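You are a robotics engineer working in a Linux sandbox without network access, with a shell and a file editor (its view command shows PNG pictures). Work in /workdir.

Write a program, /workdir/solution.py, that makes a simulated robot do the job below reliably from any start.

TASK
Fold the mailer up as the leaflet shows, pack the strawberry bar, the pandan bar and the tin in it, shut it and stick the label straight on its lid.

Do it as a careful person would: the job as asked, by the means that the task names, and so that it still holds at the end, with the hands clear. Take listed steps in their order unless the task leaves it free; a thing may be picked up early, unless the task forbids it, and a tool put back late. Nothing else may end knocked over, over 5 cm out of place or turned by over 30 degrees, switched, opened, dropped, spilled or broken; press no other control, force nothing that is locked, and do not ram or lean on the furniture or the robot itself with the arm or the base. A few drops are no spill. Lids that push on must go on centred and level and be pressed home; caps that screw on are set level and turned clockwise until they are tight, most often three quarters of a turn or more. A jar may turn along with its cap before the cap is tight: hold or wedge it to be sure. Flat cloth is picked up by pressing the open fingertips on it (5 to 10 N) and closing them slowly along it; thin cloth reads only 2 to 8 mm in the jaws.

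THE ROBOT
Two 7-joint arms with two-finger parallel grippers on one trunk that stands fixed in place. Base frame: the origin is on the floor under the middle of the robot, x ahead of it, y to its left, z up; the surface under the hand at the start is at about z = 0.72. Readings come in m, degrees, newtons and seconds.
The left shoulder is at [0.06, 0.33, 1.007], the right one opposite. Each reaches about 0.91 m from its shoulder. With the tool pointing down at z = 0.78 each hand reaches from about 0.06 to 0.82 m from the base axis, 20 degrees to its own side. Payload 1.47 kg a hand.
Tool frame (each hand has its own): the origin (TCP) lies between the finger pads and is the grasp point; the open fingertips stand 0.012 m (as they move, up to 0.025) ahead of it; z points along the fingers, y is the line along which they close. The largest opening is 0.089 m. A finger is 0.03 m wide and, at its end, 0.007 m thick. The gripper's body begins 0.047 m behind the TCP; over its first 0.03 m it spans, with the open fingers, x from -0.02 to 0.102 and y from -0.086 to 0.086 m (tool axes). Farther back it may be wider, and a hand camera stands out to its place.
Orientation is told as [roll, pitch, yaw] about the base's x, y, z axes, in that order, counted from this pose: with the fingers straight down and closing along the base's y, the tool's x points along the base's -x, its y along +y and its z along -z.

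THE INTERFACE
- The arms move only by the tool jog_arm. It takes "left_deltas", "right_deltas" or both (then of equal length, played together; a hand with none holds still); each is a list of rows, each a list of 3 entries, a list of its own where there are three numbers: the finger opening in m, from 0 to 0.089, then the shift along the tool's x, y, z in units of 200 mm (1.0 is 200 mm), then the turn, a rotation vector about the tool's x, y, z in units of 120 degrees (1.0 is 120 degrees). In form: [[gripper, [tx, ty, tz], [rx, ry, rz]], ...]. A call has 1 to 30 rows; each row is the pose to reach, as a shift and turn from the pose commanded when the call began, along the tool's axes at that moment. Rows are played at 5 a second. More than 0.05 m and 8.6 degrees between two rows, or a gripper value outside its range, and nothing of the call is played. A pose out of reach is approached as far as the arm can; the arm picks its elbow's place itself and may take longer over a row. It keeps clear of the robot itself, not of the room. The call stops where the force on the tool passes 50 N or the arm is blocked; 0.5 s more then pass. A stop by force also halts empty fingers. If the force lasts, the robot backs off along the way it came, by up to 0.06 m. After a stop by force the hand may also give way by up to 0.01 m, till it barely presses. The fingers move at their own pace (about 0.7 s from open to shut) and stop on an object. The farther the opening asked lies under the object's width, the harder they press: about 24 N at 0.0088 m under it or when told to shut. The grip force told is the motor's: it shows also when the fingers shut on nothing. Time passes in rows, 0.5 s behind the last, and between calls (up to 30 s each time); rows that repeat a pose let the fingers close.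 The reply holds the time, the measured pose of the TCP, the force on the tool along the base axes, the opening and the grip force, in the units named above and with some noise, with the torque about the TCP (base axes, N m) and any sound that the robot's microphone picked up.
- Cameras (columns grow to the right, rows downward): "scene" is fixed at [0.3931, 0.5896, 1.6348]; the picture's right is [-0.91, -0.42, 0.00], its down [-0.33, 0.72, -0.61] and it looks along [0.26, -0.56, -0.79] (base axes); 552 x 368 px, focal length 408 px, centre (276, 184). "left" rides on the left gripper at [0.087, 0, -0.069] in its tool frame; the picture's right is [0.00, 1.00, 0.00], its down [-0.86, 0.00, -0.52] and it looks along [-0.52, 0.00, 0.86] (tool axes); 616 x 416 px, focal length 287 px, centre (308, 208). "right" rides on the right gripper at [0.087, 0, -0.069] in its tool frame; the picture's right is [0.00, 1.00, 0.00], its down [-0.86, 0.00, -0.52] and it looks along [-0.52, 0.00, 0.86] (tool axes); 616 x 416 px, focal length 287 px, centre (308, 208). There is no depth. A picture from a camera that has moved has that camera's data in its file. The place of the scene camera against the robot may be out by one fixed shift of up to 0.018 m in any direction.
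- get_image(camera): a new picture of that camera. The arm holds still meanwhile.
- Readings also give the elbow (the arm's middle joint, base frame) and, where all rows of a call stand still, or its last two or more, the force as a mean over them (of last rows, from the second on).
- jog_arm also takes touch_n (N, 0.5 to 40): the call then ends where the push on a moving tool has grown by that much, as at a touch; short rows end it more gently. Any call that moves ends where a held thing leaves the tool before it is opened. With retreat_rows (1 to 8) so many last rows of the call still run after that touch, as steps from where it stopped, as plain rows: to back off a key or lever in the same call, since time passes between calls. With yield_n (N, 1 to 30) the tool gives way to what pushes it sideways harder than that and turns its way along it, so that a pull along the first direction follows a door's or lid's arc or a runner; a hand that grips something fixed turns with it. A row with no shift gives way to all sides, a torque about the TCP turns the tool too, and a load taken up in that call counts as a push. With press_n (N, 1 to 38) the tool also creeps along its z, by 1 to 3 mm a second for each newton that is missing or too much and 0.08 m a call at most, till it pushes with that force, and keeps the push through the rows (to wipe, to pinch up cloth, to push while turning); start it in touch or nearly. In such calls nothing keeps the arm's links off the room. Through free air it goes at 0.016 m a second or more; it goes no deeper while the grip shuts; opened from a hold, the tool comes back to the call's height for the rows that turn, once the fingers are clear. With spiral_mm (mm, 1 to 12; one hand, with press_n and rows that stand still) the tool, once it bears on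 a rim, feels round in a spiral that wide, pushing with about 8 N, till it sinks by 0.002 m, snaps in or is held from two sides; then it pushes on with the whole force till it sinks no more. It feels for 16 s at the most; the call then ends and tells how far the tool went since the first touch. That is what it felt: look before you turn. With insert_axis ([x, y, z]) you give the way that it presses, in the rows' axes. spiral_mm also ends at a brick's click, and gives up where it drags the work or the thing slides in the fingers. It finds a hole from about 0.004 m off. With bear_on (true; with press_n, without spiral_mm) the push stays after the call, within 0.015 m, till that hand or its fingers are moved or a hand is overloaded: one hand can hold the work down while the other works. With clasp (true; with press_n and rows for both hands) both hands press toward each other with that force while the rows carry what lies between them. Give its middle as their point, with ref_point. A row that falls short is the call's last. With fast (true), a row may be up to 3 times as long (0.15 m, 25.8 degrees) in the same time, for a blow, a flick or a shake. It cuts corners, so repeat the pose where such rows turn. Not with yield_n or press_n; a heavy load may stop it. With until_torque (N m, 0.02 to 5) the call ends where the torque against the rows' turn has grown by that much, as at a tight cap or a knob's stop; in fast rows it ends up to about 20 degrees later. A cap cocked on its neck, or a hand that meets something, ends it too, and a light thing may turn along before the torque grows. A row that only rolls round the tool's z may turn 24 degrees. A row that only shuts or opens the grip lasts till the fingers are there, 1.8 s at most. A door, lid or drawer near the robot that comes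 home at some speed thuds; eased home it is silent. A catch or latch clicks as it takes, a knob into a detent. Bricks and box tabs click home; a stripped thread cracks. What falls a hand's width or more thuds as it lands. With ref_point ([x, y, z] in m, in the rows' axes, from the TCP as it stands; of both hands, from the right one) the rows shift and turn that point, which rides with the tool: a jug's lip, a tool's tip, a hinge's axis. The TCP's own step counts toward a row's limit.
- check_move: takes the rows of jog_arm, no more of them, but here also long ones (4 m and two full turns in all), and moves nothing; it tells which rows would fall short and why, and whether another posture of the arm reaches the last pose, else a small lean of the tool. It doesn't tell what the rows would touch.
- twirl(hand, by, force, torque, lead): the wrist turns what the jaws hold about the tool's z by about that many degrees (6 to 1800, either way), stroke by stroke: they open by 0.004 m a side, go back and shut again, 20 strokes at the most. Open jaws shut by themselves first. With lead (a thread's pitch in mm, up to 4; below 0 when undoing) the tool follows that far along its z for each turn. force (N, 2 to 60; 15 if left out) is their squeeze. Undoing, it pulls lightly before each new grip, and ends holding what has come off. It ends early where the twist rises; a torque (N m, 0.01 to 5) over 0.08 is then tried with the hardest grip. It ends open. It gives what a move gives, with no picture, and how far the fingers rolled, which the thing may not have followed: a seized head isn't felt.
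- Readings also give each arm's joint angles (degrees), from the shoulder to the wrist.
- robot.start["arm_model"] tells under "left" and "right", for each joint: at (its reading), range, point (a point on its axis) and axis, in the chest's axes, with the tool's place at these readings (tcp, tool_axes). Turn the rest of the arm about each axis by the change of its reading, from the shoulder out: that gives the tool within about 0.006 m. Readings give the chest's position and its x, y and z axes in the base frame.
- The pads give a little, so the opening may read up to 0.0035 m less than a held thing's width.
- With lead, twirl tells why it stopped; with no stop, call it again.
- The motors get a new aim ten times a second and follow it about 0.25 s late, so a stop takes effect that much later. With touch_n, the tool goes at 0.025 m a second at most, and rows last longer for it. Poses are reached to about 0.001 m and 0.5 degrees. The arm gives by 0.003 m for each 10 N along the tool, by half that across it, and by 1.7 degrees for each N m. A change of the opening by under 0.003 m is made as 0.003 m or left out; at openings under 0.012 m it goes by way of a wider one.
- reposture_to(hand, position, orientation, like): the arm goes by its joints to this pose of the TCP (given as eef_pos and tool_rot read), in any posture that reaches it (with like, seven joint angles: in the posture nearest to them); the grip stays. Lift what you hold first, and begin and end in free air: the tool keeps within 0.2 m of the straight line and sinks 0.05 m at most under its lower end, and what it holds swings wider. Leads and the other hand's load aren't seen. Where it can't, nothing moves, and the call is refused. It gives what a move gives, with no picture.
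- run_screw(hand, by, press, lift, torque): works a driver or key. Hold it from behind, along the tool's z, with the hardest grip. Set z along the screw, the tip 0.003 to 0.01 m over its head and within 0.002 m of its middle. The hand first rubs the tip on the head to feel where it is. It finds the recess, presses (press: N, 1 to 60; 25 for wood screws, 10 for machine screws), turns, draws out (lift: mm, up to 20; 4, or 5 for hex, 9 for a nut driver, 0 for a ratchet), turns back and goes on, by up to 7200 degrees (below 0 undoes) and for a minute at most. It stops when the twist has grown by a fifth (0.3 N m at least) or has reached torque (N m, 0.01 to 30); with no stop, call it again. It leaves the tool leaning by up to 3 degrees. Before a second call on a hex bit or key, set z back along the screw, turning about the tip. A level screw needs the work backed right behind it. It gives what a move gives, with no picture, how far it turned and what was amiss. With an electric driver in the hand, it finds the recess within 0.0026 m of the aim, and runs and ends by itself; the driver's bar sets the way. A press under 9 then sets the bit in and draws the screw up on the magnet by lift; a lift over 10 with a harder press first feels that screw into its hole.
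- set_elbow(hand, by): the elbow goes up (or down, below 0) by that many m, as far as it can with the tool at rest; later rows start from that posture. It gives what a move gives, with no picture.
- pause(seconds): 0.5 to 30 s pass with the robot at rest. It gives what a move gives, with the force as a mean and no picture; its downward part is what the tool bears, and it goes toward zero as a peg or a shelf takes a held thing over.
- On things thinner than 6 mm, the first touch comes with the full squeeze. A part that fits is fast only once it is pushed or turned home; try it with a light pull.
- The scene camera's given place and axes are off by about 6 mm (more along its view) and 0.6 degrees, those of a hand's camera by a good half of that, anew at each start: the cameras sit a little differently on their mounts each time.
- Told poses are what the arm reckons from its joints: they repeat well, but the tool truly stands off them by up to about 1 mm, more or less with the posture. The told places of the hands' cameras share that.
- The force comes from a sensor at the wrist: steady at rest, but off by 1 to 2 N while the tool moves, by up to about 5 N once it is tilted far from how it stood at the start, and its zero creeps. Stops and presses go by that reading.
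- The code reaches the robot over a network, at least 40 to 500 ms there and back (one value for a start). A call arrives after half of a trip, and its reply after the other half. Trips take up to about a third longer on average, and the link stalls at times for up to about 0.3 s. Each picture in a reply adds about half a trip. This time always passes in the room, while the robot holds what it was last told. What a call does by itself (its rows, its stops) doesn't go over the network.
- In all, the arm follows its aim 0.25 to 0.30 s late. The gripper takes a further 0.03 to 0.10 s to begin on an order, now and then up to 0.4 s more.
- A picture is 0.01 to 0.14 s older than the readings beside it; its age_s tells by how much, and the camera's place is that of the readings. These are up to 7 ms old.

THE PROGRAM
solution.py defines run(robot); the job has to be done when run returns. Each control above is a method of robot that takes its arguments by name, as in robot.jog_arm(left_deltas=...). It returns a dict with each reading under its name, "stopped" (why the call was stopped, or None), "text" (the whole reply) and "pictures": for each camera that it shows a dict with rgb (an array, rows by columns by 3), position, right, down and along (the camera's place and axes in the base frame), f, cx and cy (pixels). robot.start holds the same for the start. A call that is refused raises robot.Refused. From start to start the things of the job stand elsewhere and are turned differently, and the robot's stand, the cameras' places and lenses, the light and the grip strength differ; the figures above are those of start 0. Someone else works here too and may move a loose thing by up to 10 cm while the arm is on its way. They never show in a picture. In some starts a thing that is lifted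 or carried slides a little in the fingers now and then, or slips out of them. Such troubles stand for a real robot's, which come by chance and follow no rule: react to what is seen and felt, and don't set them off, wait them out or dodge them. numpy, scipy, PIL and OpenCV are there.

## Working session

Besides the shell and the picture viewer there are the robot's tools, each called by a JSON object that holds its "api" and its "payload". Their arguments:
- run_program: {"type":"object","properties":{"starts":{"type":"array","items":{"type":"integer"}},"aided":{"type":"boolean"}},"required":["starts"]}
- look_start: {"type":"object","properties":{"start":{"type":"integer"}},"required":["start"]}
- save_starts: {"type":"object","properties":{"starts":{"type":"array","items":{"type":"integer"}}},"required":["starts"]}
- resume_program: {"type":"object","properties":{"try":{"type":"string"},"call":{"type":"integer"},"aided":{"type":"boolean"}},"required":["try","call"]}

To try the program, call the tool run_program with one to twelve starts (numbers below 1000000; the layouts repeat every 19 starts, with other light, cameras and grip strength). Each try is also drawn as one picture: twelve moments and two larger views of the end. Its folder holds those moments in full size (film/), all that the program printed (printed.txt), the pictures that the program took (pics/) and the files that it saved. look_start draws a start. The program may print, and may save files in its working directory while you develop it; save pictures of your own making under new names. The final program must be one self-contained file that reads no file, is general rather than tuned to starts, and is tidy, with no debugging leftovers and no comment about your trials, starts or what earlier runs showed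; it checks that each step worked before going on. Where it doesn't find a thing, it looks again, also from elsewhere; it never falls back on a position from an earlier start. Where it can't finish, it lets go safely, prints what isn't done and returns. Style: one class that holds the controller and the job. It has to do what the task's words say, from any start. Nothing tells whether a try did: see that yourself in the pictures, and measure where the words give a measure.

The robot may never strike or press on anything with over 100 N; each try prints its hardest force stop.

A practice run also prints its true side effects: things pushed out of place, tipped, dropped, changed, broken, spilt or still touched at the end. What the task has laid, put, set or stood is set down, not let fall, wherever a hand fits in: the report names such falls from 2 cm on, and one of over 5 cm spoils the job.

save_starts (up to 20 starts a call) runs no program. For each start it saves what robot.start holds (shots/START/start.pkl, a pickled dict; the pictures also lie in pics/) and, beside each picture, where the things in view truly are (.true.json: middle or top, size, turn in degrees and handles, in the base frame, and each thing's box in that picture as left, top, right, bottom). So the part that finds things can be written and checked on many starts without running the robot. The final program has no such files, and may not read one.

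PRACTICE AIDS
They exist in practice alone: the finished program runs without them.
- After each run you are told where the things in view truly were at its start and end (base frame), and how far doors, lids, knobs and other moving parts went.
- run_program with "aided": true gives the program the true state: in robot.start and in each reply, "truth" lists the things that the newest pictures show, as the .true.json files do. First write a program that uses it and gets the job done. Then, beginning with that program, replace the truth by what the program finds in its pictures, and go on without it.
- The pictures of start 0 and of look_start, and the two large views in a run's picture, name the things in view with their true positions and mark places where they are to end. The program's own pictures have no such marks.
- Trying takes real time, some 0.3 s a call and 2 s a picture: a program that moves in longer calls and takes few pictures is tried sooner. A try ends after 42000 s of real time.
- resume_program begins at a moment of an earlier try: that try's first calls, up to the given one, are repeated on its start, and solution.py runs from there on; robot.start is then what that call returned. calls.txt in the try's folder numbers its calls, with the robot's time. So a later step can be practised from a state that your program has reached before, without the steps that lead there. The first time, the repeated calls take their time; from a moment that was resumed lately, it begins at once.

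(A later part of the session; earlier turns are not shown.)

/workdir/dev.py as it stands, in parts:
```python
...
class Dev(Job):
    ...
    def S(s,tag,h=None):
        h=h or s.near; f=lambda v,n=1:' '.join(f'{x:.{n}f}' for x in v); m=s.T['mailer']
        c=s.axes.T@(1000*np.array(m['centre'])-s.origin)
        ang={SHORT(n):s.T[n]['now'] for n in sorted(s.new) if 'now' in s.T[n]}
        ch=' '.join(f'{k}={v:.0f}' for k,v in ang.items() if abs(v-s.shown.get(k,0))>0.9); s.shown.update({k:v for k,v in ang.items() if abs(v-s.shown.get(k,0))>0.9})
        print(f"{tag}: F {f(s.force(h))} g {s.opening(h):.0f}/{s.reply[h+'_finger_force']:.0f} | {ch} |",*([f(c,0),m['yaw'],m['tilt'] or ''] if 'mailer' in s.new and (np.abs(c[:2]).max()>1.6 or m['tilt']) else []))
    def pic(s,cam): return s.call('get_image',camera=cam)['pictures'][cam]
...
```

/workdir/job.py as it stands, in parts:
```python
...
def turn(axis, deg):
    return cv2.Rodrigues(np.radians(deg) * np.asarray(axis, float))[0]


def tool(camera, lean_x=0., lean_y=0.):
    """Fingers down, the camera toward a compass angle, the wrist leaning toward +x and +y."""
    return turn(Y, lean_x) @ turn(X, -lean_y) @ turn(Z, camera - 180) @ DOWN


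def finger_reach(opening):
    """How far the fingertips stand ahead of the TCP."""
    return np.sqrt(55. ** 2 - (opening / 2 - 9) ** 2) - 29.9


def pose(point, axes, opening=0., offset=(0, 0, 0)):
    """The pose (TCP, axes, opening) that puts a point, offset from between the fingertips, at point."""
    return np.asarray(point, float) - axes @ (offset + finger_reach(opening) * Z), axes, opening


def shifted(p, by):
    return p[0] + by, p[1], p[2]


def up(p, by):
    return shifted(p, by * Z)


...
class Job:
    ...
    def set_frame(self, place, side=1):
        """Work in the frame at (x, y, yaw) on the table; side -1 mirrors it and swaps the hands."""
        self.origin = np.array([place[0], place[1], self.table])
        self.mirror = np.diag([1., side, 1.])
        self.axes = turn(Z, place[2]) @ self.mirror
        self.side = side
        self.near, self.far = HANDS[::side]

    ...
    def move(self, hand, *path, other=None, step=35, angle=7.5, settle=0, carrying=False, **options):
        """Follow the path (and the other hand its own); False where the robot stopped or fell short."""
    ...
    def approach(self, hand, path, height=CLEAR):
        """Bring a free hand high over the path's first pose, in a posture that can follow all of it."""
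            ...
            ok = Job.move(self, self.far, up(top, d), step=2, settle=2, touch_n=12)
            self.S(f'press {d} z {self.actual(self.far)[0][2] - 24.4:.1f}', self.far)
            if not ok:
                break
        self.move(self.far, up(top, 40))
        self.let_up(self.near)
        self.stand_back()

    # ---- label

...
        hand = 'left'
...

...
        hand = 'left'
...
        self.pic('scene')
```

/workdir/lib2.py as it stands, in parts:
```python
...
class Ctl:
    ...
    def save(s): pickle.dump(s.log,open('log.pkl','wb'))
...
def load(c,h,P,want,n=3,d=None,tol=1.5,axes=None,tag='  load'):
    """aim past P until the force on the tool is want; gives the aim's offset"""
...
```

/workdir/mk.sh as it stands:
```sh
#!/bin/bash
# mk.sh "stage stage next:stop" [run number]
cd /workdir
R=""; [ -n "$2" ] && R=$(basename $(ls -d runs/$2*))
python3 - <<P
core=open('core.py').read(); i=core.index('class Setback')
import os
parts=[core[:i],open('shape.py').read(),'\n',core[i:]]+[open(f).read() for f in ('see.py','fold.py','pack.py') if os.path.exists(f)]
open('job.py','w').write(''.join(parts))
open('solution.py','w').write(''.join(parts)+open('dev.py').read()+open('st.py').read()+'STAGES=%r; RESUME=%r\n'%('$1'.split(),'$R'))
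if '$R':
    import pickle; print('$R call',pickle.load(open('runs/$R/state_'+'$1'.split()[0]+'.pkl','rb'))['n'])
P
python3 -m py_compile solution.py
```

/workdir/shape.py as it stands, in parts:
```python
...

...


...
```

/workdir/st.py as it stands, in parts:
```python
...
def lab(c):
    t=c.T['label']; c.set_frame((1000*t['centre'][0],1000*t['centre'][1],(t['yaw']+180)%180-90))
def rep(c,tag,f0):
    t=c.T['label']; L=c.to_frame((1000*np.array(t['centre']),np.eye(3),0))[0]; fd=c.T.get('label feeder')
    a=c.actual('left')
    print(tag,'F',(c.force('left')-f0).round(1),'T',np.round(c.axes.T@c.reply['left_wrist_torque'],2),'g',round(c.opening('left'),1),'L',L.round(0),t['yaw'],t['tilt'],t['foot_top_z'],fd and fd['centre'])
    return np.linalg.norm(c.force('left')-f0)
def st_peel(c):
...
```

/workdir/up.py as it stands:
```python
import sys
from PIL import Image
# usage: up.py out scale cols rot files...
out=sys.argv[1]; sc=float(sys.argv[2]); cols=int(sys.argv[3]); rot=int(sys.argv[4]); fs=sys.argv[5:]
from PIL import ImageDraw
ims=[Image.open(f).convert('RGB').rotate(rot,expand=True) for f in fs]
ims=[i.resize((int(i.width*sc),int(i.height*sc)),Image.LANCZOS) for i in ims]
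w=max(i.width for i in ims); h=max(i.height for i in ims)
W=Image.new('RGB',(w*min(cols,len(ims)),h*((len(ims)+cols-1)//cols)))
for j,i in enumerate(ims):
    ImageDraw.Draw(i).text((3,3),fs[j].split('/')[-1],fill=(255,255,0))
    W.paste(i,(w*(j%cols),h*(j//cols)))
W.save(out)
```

```bash
cd /workdir && python3 - <<'E'
s=open('pack.py').read()
i=s.index("    # ---- label")
s=s[:i]+'''    # ---- label

    def peel_label(self, height):
        """Scoop up the label's free left corner, pinch it and peel the rest off the feeder."""
        hand = 'left'
        at = lambda *how, **more: up(on_label(*how, **more), height)
        under = shifted(at(30), [-17, 0, -17])
        self.approach(hand, [under, at(0), at(0, roll=25)])
        self.move(hand, shifted(under, [-25, 0, 70]), shifted(under, [-20, 0, 0]), step=40)
        self.move(hand, under, shifted(at(30), [-11, 0, -6]), at(30), step=6)
        self.move(hand, at(20), at(10), at(0), settle=2)
        self.S('pinched', hand); self.pic('left'); rep(self,'pinch',0)
        self.move(hand, at(0, roll=25), up(at(0, roll=25), 6), step=4, angle=5, carrying=True, settle=1)
        rep(self,'rolled',0)
        self.move(hand, shifted(at(0, roll=25), [-10, 5, 40]), shifted(at(0, roll=10), [-30, 0, 130]), step=15, carrying=True, settle=3)
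        rep(self,'up',0); self.pic('left'); self.pic('scene')

    def lay_label(self):
        hand = 'left'
        at = lambda *how, **more: shifted(on_label(*how, **more), [0, LABEL_Y, 77.5])
        over = shifted(at(0, roll=10), [22, -22, 90])
        self.move(hand, up(over, 40), over, step=30, angle=5, carrying=True, settle=3)
        rep(self,'over',0); self.pic('scene')
        self.move(hand, shifted(at(0, roll=10), [20, -20, 50]), shifted(at(0, roll=10), [6, -6, 12]), up(at(0), 1), step=8, carrying=True, settle=2)
        rep(self,'laid',0); self.pic('scene'); self.pic('left')
        self.move(hand, *(up(at(g), 1) for g in (10, 20, 30)), settle=2)
        rep(self,'open',0)
        self.move(hand, shifted(at(30), [-14, 0, 6]), shifted(at(30), [-30, 0, 10]), step=5)
        rep(self,'away',0); self.pic('left')
        self.move(hand, shifted(at(30), [-60, 30, 100]))
        self.pic('scene')
'''
open('pack.py','w').write(s)
s=open('shape.py').read()
s+='''

LABEL_Y = -10.


def on_label(opening, roll=0.):
    """The lower finger under the label's near left corner, bent up; the label lies about the origin."""
    bend, tip = turn(Y, 40), turn(X, roll)
    point = [-15.3, 16.7, 0.5] + tip @ bend @ [-15, 18, 0]
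    return pose(point, tip @ bend @ turn(Z, -12) @ tool(90, -90), opening, (0, -opening / 2, 0))
'''
open('shape.py','w').write(s)
s=open('st.py').read()
s=s[:s.index('def st_xa')]+'''def st_peel(c):
    lab(c); c.peel_label(76)
def st_lay(c):
    at(c,1); c.lay_label()
'''
s=s.replace("""def st_peel(c):
    t=c.T['label']; c.set_frame((1000*t['centre'][0],1000*t['centre'][1],(t['yaw']+180)%180-90)); c.take_label(75)
""","").replace("t['size'],","")
open('st.py','w').write(s)
E
./mk.sh "peel lay next:stop" 050; python3 -c "
from job import *
np.set_printoptions(suppress=True,precision=2)
for g in (0,30):
    p=on_label(g); print(p[0],p[1].T.round(2).tolist(), 'fingers',[p[0]+p[1]@[0,s*g/2,finger_reach(g)] for s in (-1,1)])
"
```

```text
050_start8 call 379
[-45.04  39.76  25.46] [[0.16, 0.98, -0.13], [0.64, 0.0, 0.77], [0.75, -0.21, -0.63]] fingers [array([-26.79,  34.7 ,  10.14]), array([-26.79,  34.7 ,  10.14])]
[-35.71  39.85  37.21] [[0.16, 0.98, -0.13], [0.64, 0.0, 0.77], [0.75, -0.21, -0.63]] fingers [array([-26.79,  34.7 ,  10.14]), array([-7.51, 34.7 , 33.12])]
```

{"api": "resume_program", "payload": {"try": "050_start8", "call": 379, "aided": true}}

```text
start 8: the program ran to its end; ended at 761 s after 19 calls; force stops 0; side effects: none; picture: runs/062_start8/film.png
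truly, at the start (base frame, m): mailer middle [0.415, 0.062, 0.721], turned -90.0 degrees; strawberry bar middle [0.591, -0.286, 0.735], turned 170.0 degrees; mailer inside top [0.419, 0.062, 0.723], turned -90.0 degrees; pandan bar middle [0.58, -0.359, 0.735], turned 173.0 degrees; tin middle [0.479, -0.305, 0.738], turned 172.0 degrees; label middle [0.549, 0.342, 0.795], turned -88.0 degrees; mailer left back ear middle [0.508, 0.177, 0.721], turned to 0.0 degrees (shut 90.0, open 0.0); mailer left lid wing middle [0.601, 0.171, 0.721], turned to 0.0 degrees (shut 90.0, open 0.0); mailer back wall middle [0.509, 0.061, 0.721], turned to -0.0 degrees (shut 90.0, open 0.0); mailer left outer wall middle [0.415, 0.193, 0.721], turned to -0.0 degrees (shut 90.0, open 0.0); mailer left wall top middle [0.416, 0.234, 0.721], turned to 0.0 degrees (shut 90.0, open 0.0); mailer lid middle [0.601, 0.061, 0.721], turned to -0.0 degrees (shut 90.0, open 0.0); label feeder middle [0.586, 0.343, 0.757], turned -88.0 degrees; mailer left inner wall middle [0.416, 0.274, 0.721], turned to 0.0 degrees (shut 90.0, open 0.0); mailer left front ear middle [0.323, 0.178, 0.721], turned to -0.0 degrees (shut 90.0, open 0.0); mailer tuck flap middle [0.69, 0.06, 0.721], turned to -0.0 degrees (shut 90.0, open 0.0)
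truly, at the end (base frame, m): mailer middle [0.396, -0.052, 0.721], turned -82.0 degrees; pandan bar middle [0.551, -0.271, 0.735], turned -138.0 degrees; label middle [0.4, -0.064, 0.796], turned -82.0 degrees; mailer left wall top middle [0.384, 0.037, 0.796], turned to 93.7 degrees (shut 90.0, open 0.0); mailer lid middle [0.396, -0.052, 0.794], turned to 91.3 degrees (shut 90.0, open 0.0); mailer front wall middle [0.34, -0.06, 0.759], turned to 89.4 degrees (shut 90.0, open 0.0); mailer tuck flap middle [0.343, -0.059, 0.758], turned to 88.4 degrees (shut 90.0, open 0.0); mailer left front ear middle [0.353, 0.033, 0.758], turned to 89.5 degrees (shut 90.0, open 0.0); mailer left lid wing middle [0.387, 0.029, 0.766], turned to 90.4 degrees (shut 90.0, open 0.0); mailer left inner wall middle [0.384, 0.034, 0.759], turned to 85.7 degrees (shut 90.0, open 0.0); mailer left outer wall middle [0.383, 0.041, 0.759], turned to 89.7 degrees (shut 90.0, open 0.0); mailer right wall top middle [0.408, -0.141, 0.797], turned to 88.8 degrees (shut 90.0, open 0.0); mailer back wall middle [0.451, -0.045, 0.759], turned to 90.9 degrees (shut 90.0, open 0.0); mailer right lid wing middle [0.409, -0.133, 0.766], turned to 89.2 degrees (shut 90.0, open 0.0); mailer right inner wall middle [0.408, -0.138, 0.76], turned to 90.6 degrees (shut 90.0, open 0.0); mailer right outer wall middle [0.408, -0.145, 0.759], turned to 89.6 degrees (shut 90.0, open 0.0)
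truly, parts that move: mailer left back ear turns from 90 (shut) to 0 (open) degrees: 0 at the start, 0 to 0 on the way, 0 at the end; mailer left lid wing turns from 90 (shut) to 0 (open) degrees: 0 at the start, 0 to 90.4 on the way, 90.4 at the end; mailer back wall turns from 90 (shut) to 0 (open) degrees: -0 at the start, -0 to 90.9 on the way, 90.9 at the end; mailer left outer wall turns from 90 (shut) to 0 (open) degrees: -0 at the start, -0 to 89.7 on the way, 89.7 at the end; mailer left wall top turns from 90 (shut) to 0 (open) degrees: 0 at the start, 0 to 93.7 on the way, 93.7 at the end; mailer lid turns from 90 (shut) to 0 (open) degrees: -0 at the start, -0 to 91.5 on the way, 91.3 at the end; mailer left inner wall turns from 90 (shut) to 0 (open) degrees: 0 at the start, 0 to 85.7 on the way, 85.7 at the end; mailer left front ear turns from 90 (shut) to 0 (open) degrees: -0 at the start, -0 to 89.5 on the way, 89.5 at the end
== peel @379 t=733
  ease left 11 [  8 -36 -15 155  36  14  46]
pinched: F -4.0 4.4 3.1 g 0/24 |  |
pinch F [-4.   4.4  3.1] T [-0.22  0.17 -0.46] g 0.4 L [ 1. -1. 85.] -88.0 0 [0.795, 0.816] [0.586, 0.343, 0.757]
rolled F [0.5 1.2 0.1] T [-0.17  0.12 -0.15] g 0.4 L [ 4. -0. 94.] -87.0 9 [0.795, 0.833] [0.586, 0.343, 0.757]
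up F [0.9 2.  0.1] T [-0.21  0.09 -0.21] g 0.4 L [-36.   3. 186.] -93.0 54 [0.86, 0.951] [0.586, 0.343, 0.757]
== lay @388 t=747
over F [1.  1.4 0.4] T [-0.15  0.14 -0.14] g 0.4 L [ 13. -29. 147.] -87.0 54 [0.822, 0.913] [0.586, 0.343, 0.757]
laid F [1.2 1.8 0.1] T [-0.18  0.13 -0.2 ] g 0.4 L [  5. -12.  87.] -81.0 3 [0.796, 0.819] [0.586, 0.343, 0.757]
open F [1.1 1.8 0.2] T [-0.17  0.13 -0.2 ] g 30.4 L [  4. -12.  87.] -82.0 1 [0.794, 0.819] [0.586, 0.343, 0.757]
away F [1.8 1.5 0. ] T [-0.16  0.12 -0.19] g 30.4 L [-20.  -6.  94.] -81.0 39 [0.794, 0.833] [0.586, 0.343, 0.757]
== next @398 t=761
```

```bash
cd /workdir && ls runs/062*/pics | grep png | tr '\n' ' '; python3 up.py v/a.png 1.0 3 0 $(ls runs/062*/pics/*.png | tail -9)
```

```text
445_scene.png 450_left.png 453_left.png 454_scene.png 456_scene.png 458_scene.png 459_left.png 462_left.png 464_scene.png 
```

View /workdir/v/a.png

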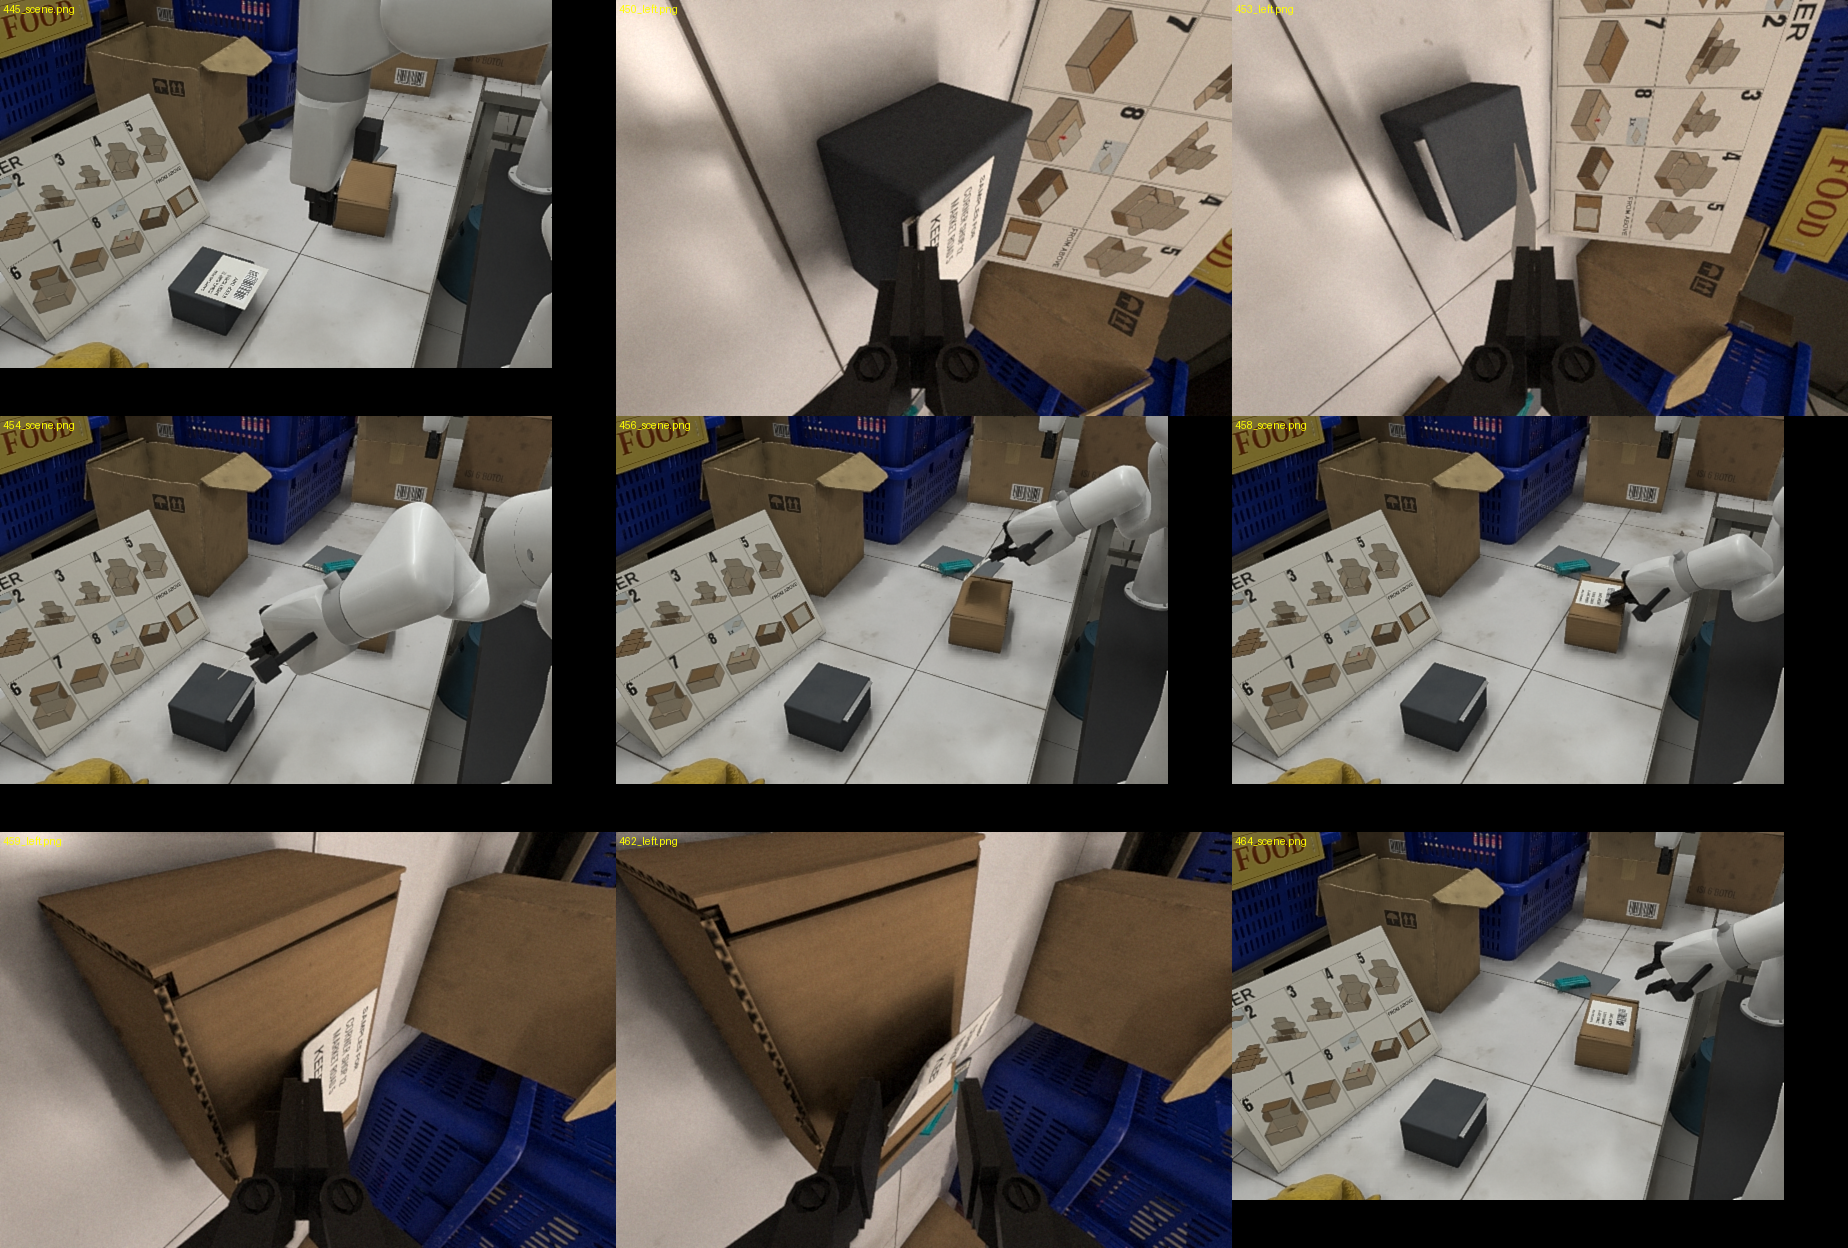

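```bash
cd /workdir && python3 - <<'E'
import pickle,glob,numpy as np
L=pickle.load(open(glob.glob('runs/062*/log.pkl')[0],'rb'))
for o in L:
    T={t['name']:t for t in o.get('truth') or []}
    l=T.get('label'); f=T.get('mailer') or T.get('mailer lid')
    print(o['n'],o['name'][:3],l and (l['centre'],l['yaw'],l['tilt'],l['foot_top_z']),f and (f['name'],f['centre'],f.get('yaw')),o.get('left_joint angles'),[x for x in o['text'].split('\n') if 'heard' in x])
E
python3 - <<'E'
from PIL import Image
import glob
Image.open(glob.glob('/workdir/runs/062*/pics/453_left.png')[0]).rotate(90,expand=True).crop((0,0,300,310)).resize((1200,1240),Image.LANCZOS).save('/workdir/v/a.png')
E
```

```text
380 rep ([0.549, 0.342, 0.795], -88.0, 0, [0.794, 0.796]) ('mailer lid', [0.422, -0.059, 0.794], None) [7.7, -35.9, -15.1, 155.2, 36.4, 14.0, 46.2] []
381 jog ([0.549, 0.342, 0.795], -88.0, 0, [0.794, 0.796]) ('mailer lid', [0.422, -0.059, 0.794], None) [83.9, -57.9, -101.2, 166.5, 20.8, -43.5, 20.8] []
382 jog ([0.55, 0.342, 0.807], -88.0, 0, [0.794, 0.819]) ('mailer lid', [0.422, -0.059, 0.794], None) [88.3, -54.0, -98.5, 160.2, 25.5, -39.3, 22.5] []
383 jog ([0.55, 0.341, 0.805], -88.0, 0, [0.795, 0.816]) ('mailer lid', [0.422, -0.059, 0.794], None) [87.6, -56.2, -100.8, 162.0, 23.1, -40.9, 21.4] []
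384 get ([0.55, 0.341, 0.805], -88.0, 0, [0.795, 0.816]) ('mailer lid', [0.422, -0.059, 0.794], None) None []
385 jog ([0.553, 0.342, 0.814], -87.0, 9, [0.795, 0.833]) ('mailer lid', [0.422, -0.059, 0.794], None) [113.4, -42.7, -106.2, 159.9, 36.9, -60.7, 18.5] []
386 jog ([0.513, 0.344, 0.906], -93.0, 54, [0.86, 0.951]) ('mailer lid', [0.422, -0.059, 0.794], None) [63.4, -43.6, -50.3, 157.2, 82.8, -32.6, -10.5] []
387 get ([0.513, 0.344, 0.906], -93.0, 54, [0.86, 0.951]) ('mailer lid', [0.422, -0.059, 0.794], None) None []
388 get ([0.513, 0.344, 0.906], -93.0, 54, [0.86, 0.951]) ('mailer lid', [0.422, -0.059, 0.794], None) None []
389 jog ([0.439, -0.086, 0.867], -87.0, 54, [0.822, 0.913]) ('mailer lid', [0.422, -0.059, 0.794], None) [94.1, 29.6, -24.0, 107.7, 124.9, -45.0, 22.4] []
390 get ([0.439, -0.086, 0.867], -87.0, 54, [0.822, 0.913]) ('mailer lid', [0.422, -0.059, 0.794], None) None []
391 jog ([0.429, -0.07, 0.807], -81.0, 3, [0.796, 0.819]) ('mailer lid', [0.422, -0.059, 0.794], None) [121.9, 43.8, -46.2, 129.3, 108.6, -21.3, 68.4] []
392 get ([0.429, -0.07, 0.807], -81.0, 3, [0.796, 0.818]) ('mailer lid', [0.422, -0.059, 0.794], None) None []
393 get ([0.429, -0.07, 0.807], -81.0, 3, [0.796, 0.818]) ('mailer', [0.422, -0.059, 0.721], -82.0) None []
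394 jog ([0.428, -0.07, 0.807], -82.0, 1, [0.794, 0.819]) ('mailer', [0.422, -0.058, 0.721], -83.0) [121.7, 42.3, -47.7, 129.6, 107.4, -21.0, 67.7] []
395 jog ([0.403, -0.068, 0.814], -81.0, 39, [0.794, 0.833]) ('mailer', [0.398, -0.052, 0.721], -82.0) [121.8, 37.7, -43.2, 129.3, 111.3, -27.5, 63.9] []
396 get ([0.403, -0.068, 0.814], -81.0, 39, [0.794, 0.833]) ('mailer', [0.398, -0.052, 0.721], -82.0) None []
397 jog ([0.4, -0.064, 0.796], -82.0, 1, [0.794, 0.799]) ('mailer', [0.396, -0.052, 0.721], -82.0) [125.6, 14.9, -42.6, 132.9, 114.8, -44.4, 49.6] []
398 get ([0.4, -0.064, 0.796], -82.0, 1, [0.794, 0.799]) ('mailer', [0.396, -0.052, 0.721], -82.0) None []
```

View /workdir/v/a.png

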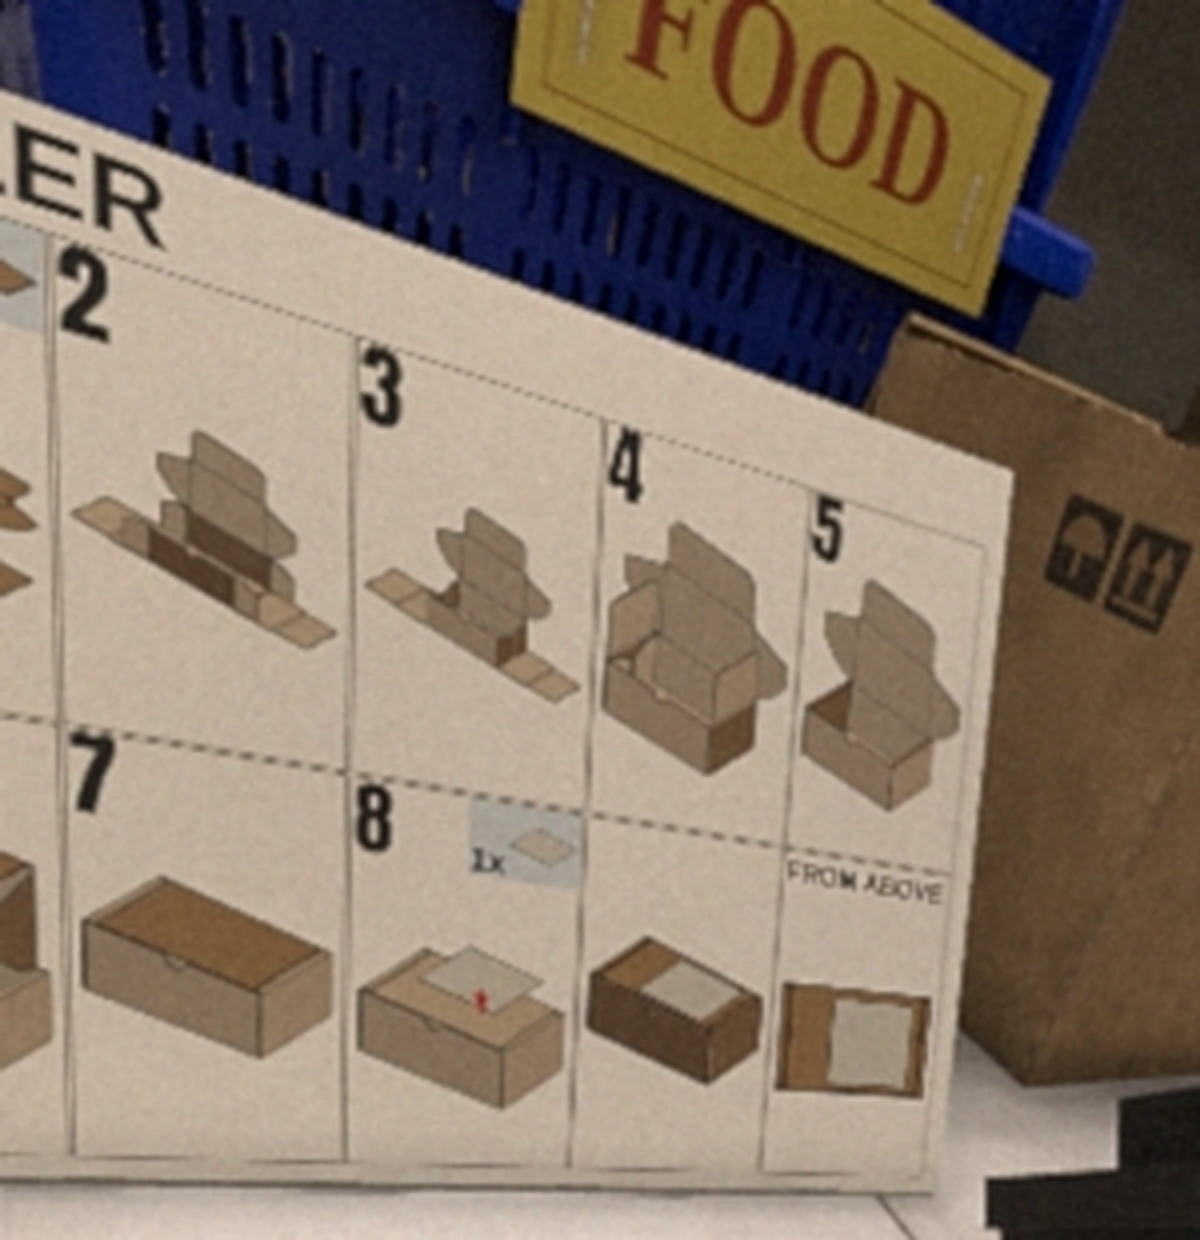

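```bash
cd /workdir; ls; wc -l core.py shape.py fold.py pack.py dev.py st.py mk.sh model.py m2.py vis.py; cat mk.sh; cat core.py
```

```text
__pycache__
core.py
dev.py
e1.py
e2.py
e3.py
e4.py
fitk.py
fold.py
geo.py
job.py
kin.py
lg.py
lib0.py
lib1.py
lib2.py
m2.py
mk.sh
model.py
pack.py
pics
runs
shape.py
shots
solution.py
st.py
start0
t1.py
t2.py
t3.py
t4.py
t5.py
t6.py
t7.py
tools_geo.py
tools_list.py
up.py
v
vis.py
  303 core.py
  113 shape.py
  245 fold.py
  185 pack.py
   47 dev.py
   42 st.py
   14 mk.sh
  110 model.py
   18 m2.py
   24 vis.py
 1101 total
#!/bin/bash
# mk.sh "stage stage next:stop" [run number]
cd /workdir
R=""; [ -n "$2" ] && R=$(basename $(ls -d runs/$2*))
python3 - <<P
core=open('core.py').read(); i=core.index('class Setback')
import os
parts=[core[:i],open('shape.py').read(),'\n',core[i:]]+[open(f).read() for f in ('see.py','fold.py','pack.py') if os.path.exists(f)]
open('job.py','w').write(''.join(parts))
open('solution.py','w').write(''.join(parts)+open('dev.py').read()+open('st.py').read()+'STAGES=%r; RESUME=%r\n'%('$1'.split(),'$R'))
if '$R':
    import pickle; print('$R call',pickle.load(open('runs/$R/state_'+'$1'.split()[0]+'.pkl','rb'))['n'])
P
python3 -m py_compile solution.py
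import re

import cv2
import numpy as np
from scipy.spatial.transform import Rotation

HANDS = ('left', 'right')
X, Y, Z = np.eye(3)
DOWN = np.diag([-1., 1., -1.])
HALF_TURN = np.diag([-1., -1., 1.])
JOINT_STIFFNESS = np.array([380., 450., 1500., 2500., 1500., 330., 1e4])
OPEN = 89.
CLEAR = 330.


def sin(deg):
    return np.sin(np.radians(deg))


def cos(deg):
    return np.cos(np.radians(deg))


def compass(deg):
    return np.array([cos(deg), sin(deg), 0.])


def turn(axis, deg):
    return cv2.Rodrigues(np.radians(deg) * np.asarray(axis, float))[0]


def tool(camera, lean_x=0., lean_y=0.):
    """Fingers down, the camera toward a compass angle, the wrist leaning toward +x and +y."""
    return turn(Y, lean_x) @ turn(X, -lean_y) @ turn(Z, camera - 180) @ DOWN


def finger_reach(opening):
    """How far the fingertips stand ahead of the TCP."""
    return np.sqrt(55. ** 2 - (opening / 2 - 9) ** 2) - 29.9


def pose(point, axes, opening=0., offset=(0, 0, 0)):
    """The pose (TCP, axes, opening) that puts a point, offset from between the fingertips, at point."""
    return np.asarray(point, float) - axes @ (offset + finger_reach(opening) * Z), axes, opening


def shifted(p, by):
    return p[0] + by, p[1], p[2]


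def up(p, by):
    return shifted(p, by * Z)


def opened(p, opening):
    return p[0], p[1], opening


def flipped(p):
    return p[0], p[1] @ HALF_TURN, p[2]


class Setback(Exception):
    pass


class Job:
    def __init__(self, robot):
        self.robot = robot
        self.reply = robot.start
        self.aim = {h: self.measured(h) for h in HANDS}
        self.chain = {h: self.read_chain(h) for h in HANDS}
        self.table = 720.
        self.held = {}
        self.set_frame((0, 0, 0))

    # ---- frames and readings

    def set_frame(self, place, side=1):
        """Work in the frame at (x, y, yaw) on the table; side -1 mirrors it and swaps the hands."""
        self.origin = np.array([place[0], place[1], self.table])
        self.mirror = np.diag([1., side, 1.])
        self.axes = turn(Z, place[2]) @ self.mirror
        self.side = side
        self.near, self.far = HANDS[::side]

    def to_base(self, p):
        return self.origin + self.axes @ p[0], self.axes @ p[1] @ self.mirror, p[2]

    def to_frame(self, p):
        return self.axes.T @ (p[0] - self.origin), self.axes.T @ p[1] @ self.mirror, p[2]

    def measured(self, hand):
        axes = Rotation.from_euler('xyz', self.reply[hand + '_tool_rot'], degrees=True).as_matrix() @ DOWN
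        return 1000 * np.array(self.reply[hand + '_eef_pos']), axes, self.opening(hand)

    def opening(self, hand):
        return float(np.clip(1000 * self.reply[hand + '_grip_width'], 0, OPEN))

    def aimed(self, hand):
        return self.to_frame(self.aim[hand])

    def actual(self, hand):
        return self.to_frame(self.measured(hand))

    def force(self, hand):
        return self.axes.T @ self.reply[hand + '_contact_force']

    # ---- arm model

    def read_chain(self, hand):
        model, chest = self.robot.start['arm_model'][hand], np.array(self.robot.start['chest position'])
        axis = np.array(model['axis'])
        axis /= np.linalg.norm(axis, axis=1)[:, None]
        cross = np.array([np.cross(np.eye(3), a) for a in axis])
        return dict(at=np.radians(model['at']), limit=np.radians(model['range']), axis=axis, cross=cross,
                    cross2=cross @ cross, point=model['point'] + chest, tcp=model['tcp'] + chest,
                    axes=Rotation.from_matrix(np.array(model['tool_axes']).T).as_matrix())

    def forward(self, hand, q):
        """TCP (m), tool axes, and each joint's point and axis at the joint angles q."""
        c = self.chain[hand]
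        d = (q - c['at'])[:, None, None]
        turns = np.eye(3) + np.sin(d) * c['cross'] + (1 - np.cos(d)) * c['cross2']
        rot, shift, points, axes = np.eye(3), np.zeros(3), np.empty((7, 3)), np.empty((7, 3))
        for i in range(7):
            points[i], axes[i] = rot @ c['point'][i] + shift, rot @ c['axis'][i]
            rot = rot @ turns[i]
            shift = points[i] - rot @ c['point'][i]
        return rot @ c['tcp'] + shift, rot @ c['axes'], points, axes

    def inverse(self, hand, target, q, rest=None):
        """Joint angles near q that reach a base-frame pose, or None."""
        low, high = self.chain[hand]['limit'].T
        for _ in range(40):
            tcp, rot, points, axes = self.forward(hand, q)
            error = np.r_[target[0] / 1000 - tcp, 0.3 * Rotation.from_matrix(target[1] @ rot.T).as_rotvec()]
            jac = np.vstack([np.cross(axes, tcp - points).T, 0.3 * axes.T])
            inv = jac.T @ np.linalg.inv(jac @ jac.T + 1e-4 * np.eye(6))
            step = inv @ error
            if rest is not None:
                pull = 0.3 * (rest - q) * [0, 0, 1, 0, 0.3, 0, 0]
                step += pull - inv @ (jac @ pull)
            size = np.abs(step).max()
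            q = np.clip(q + step * min(1, 0.3 / (size + 1e-9)), low + 0.02, high - 0.02)
            if size < 3e-3:
                break
        return q if np.linalg.norm(error) < 0.003 else None

    def posture(self, hand, path):
        """The most comfortable way to follow a path: its ease (degrees to spare) and first joint angles."""
        c = self.chain[hand]
        targets = [self.to_base(p) for p in path]
        away = targets[0][0] / 1000 - c['point'][0]
        heading = np.degrees(np.arctan2(away[1], away[0])) * c['axis'][0][2]
        best = -99., None
        for elbow, wrist in ((0, 0), (0, 80), (0, -80), (40, 60), (-40, -60), (40, -60), (-40, 60)):
            for spin in (-115, 0, 115):
                rest = np.radians([heading - elbow, 10, elbow, 115, wrist, 60, spin])
                angles = [self.inverse(hand, targets[0], rest, rest)]
                while angles[-1] is not None and len(angles) < len(targets):
                    angles.append(self.inverse(hand, targets[len(angles)], angles[-1]))
                if angles[-1] is None:
                    continue
                q, limit = np.degrees(angles), np.degrees(c['limit'])
                ease = min(40, (q - limit[:, 0]).min(), (limit[:, 1] - q).min(), 1.5 * (178 - q[:, 3].max()),
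                           q[:, 3].min() - 25)
                ease -= 0.05 * np.abs(q[:, [2, 4]]).max(0).sum()
                if ease > best[0]:
                    best = ease, q[0]
            if best[0] > 30:
                break
        return best

    def compliance(self, hand):
        """How many mm the tool gives for each newton on it."""
        tcp, _, points, axes = self.forward(hand, np.radians(self.reply[hand + '_joint angles']))
        jac = self.axes.T @ np.cross(axes, tcp - points).T
        return 1000 * (jac / JOINT_STIFFNESS) @ jac.T + 0.05 * np.eye(3)

    # ---- moves

    def call(self, name, **arguments):
        self.reply = getattr(self.robot, name)(**arguments)
        return self.reply

    def rows(self, paths, step, angle):
        """Cut the hands' paths (of equal length) into rows of at most step mm and angle degrees."""
        last = {h: self.aim[h] for h in paths}
        rows = {h: [] for h in paths}
        for stage in zip(*paths.values()):
            goal = {h: self.to_base(p) for h, p in zip(paths, stage)}
            spin = {h: Rotation.from_matrix(last[h][1].T @ goal[h][1]).as_rotvec(degrees=True) for h in paths}
            count = max(max(np.linalg.norm(goal[h][0] - last[h][0]) / step, np.linalg.norm(spin[h]) / angle)
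                        for h in paths)
            count = max(1, int(np.ceil(count - 1e-3)))
            for h in paths:
                for part in np.arange(1, count + 1) / count:
                    rows[h].append((last[h][0] + part * (goal[h][0] - last[h][0]),
                                    last[h][1] @ turn(spin[h], part), goal[h][2]))
            last = goal
        return rows

    def deltas(self, hand, rows):
        place, axes, _ = self.aim[hand]
        return [[float(g) / 1000, (axes.T @ (p - place) / 200).tolist(),
                 (Rotation.from_matrix(axes.T @ r).as_rotvec(degrees=True) / 120).tolist()] for p, r, g in rows]

    def move(self, hand, *path, other=None, step=35, angle=7.5, settle=0, carrying=False, **options):
        """Follow the path (and the other hand its own); False where the robot stopped or fell short."""
        paths = {hand: path}
        if other:
            paths[HANDS[hand == 'left']] = other
        rows = {h: r + r[-1:] * settle for h, r in self.rows(paths, step, angle).items()}
        while rows[hand]:
            size = int(np.ceil(len(rows[hand]) / np.ceil(len(rows[hand]) / 22)))
            reply = self.call('jog_arm', **{h + '_deltas': self.deltas(h, r[:size]) for h, r in rows.items()}, **options)
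            self.aim.update({h: r[size - 1] for h, r in rows.items()})
            if reply['stopped']:
                self.recover_aims(rows)
                if carrying or 'held thing left' not in reply['text']:
                    return False
                size = int(re.search(r'in row (\d+)', reply['text']).group(1))
                ahead = self.rows({h: [self.to_frame(r[size - 1])] for h, r in rows.items()}, step, angle)
                rows = {h: ahead[h] + r[size:] for h, r in rows.items()}
            elif 'out of reach' in reply['text'] or 'would meet' in reply['text']:
                self.aim.update({h: opened(self.measured(h), self.aim[h][2]) for h in rows})
                return False
            else:
                rows = {h: r[size:] for h, r in rows.items()}
        return True

    def recover_aims(self, moving):
        """A stop makes both arms aim where they stand: take that over, and restore a hold on the card."""
        holds = {h: self.aimed(h) for h in self.held if h not in moving}
        self.aim = {h: opened(self.measured(h), self.aim[h][2]) for h in HANDS}
        stop = self.reply
        for h, at in holds.items():
            self.move(h, at, step=5)
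        self.reply = {**self.reply, 'text': stop['text']}

    def rise(self, hand, height=CLEAR):
        here = self.aimed(hand)
        if here[0][2] < height - 5:
            self.move(hand, up(here, height - here[0][2]), step=45)

    def repose(self, hand, target, angles):
        place, axes, _ = target
        self.call('reposture_to', hand=hand, position=(place / 1000).tolist(), like=angles.tolist(),
                  orientation=Rotation.from_matrix(axes @ DOWN).as_euler('xyz', degrees=True).tolist())
        self.aim[hand] = place, axes, self.aim[hand][2]

    def park(self, hand):
        """Take a free hand up and out to its side, into a known posture."""
        sign = 1 if hand == 'left' else -1
        home = np.array([380., 400. * sign, self.table + CLEAR]), tool(0), 0.
        if np.linalg.norm(self.aim[hand][0] - home[0]) > 10:
            self.rise(hand)
            self.repose(hand, home, self.posture(hand, [self.to_frame(home)])[1])

    def approach(self, hand, path, height=CLEAR):
        """Bring a free hand high over the path's first pose, in a posture that can follow all of it."""
        over = up(path[0], max(0, height - path[0][0][2]))
        ease, angles = self.posture(hand, [over, *path])
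        if angles is None:
            raise Setback(f'the {hand} arm cannot reach its work')
        self.rise(hand, height)
        self.repose(hand, self.to_base(over), angles)
        return ease

    def touch(self, hand, goal, force=3, step=3):
        """Move toward goal until something is felt; the pose there, or None."""
        start = self.aimed(hand)[0]
        if self.move(hand, goal, step=step, touch_n=force):
            return None
        way = (goal[0] - start) / np.linalg.norm(goal[0] - start)
        stop = start + (self.actual(hand)[0] - start) @ way * way, *goal[1:]
        self.aim[hand] = self.to_base(stop)
        return stop

    def bear(self, hand, at, force, tries=3, within=1.5, along=np.eye(3)):
        """Aim past a pose until the force on the tool is the wanted one (along some directions)."""
        give = self.compliance(hand)
        offset = -give @ force
        for _ in range(tries):
            self.move(hand, shifted(at, offset), step=4, settle=1)
            error = along @ (force - self.force(hand))
            if np.linalg.norm(error) < within:
                break
            offset = offset - give @ error

    def hold_down(self, hand, at, force=28):
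        """Pin the card to the table with closed fingertips."""
        at = self.touch(hand, up(at, -8), step=4)
        if at is None:
            raise Setback('no card under the holding hand')
        self.held[hand] = at
        self.bear(hand, self.held[hand], force * Z, within=3)

    def let_up(self, hand, by=30):
        at = self.held.pop(hand)
        self.move(hand, at, step=5)
        self.move(hand, up(at, by))
```

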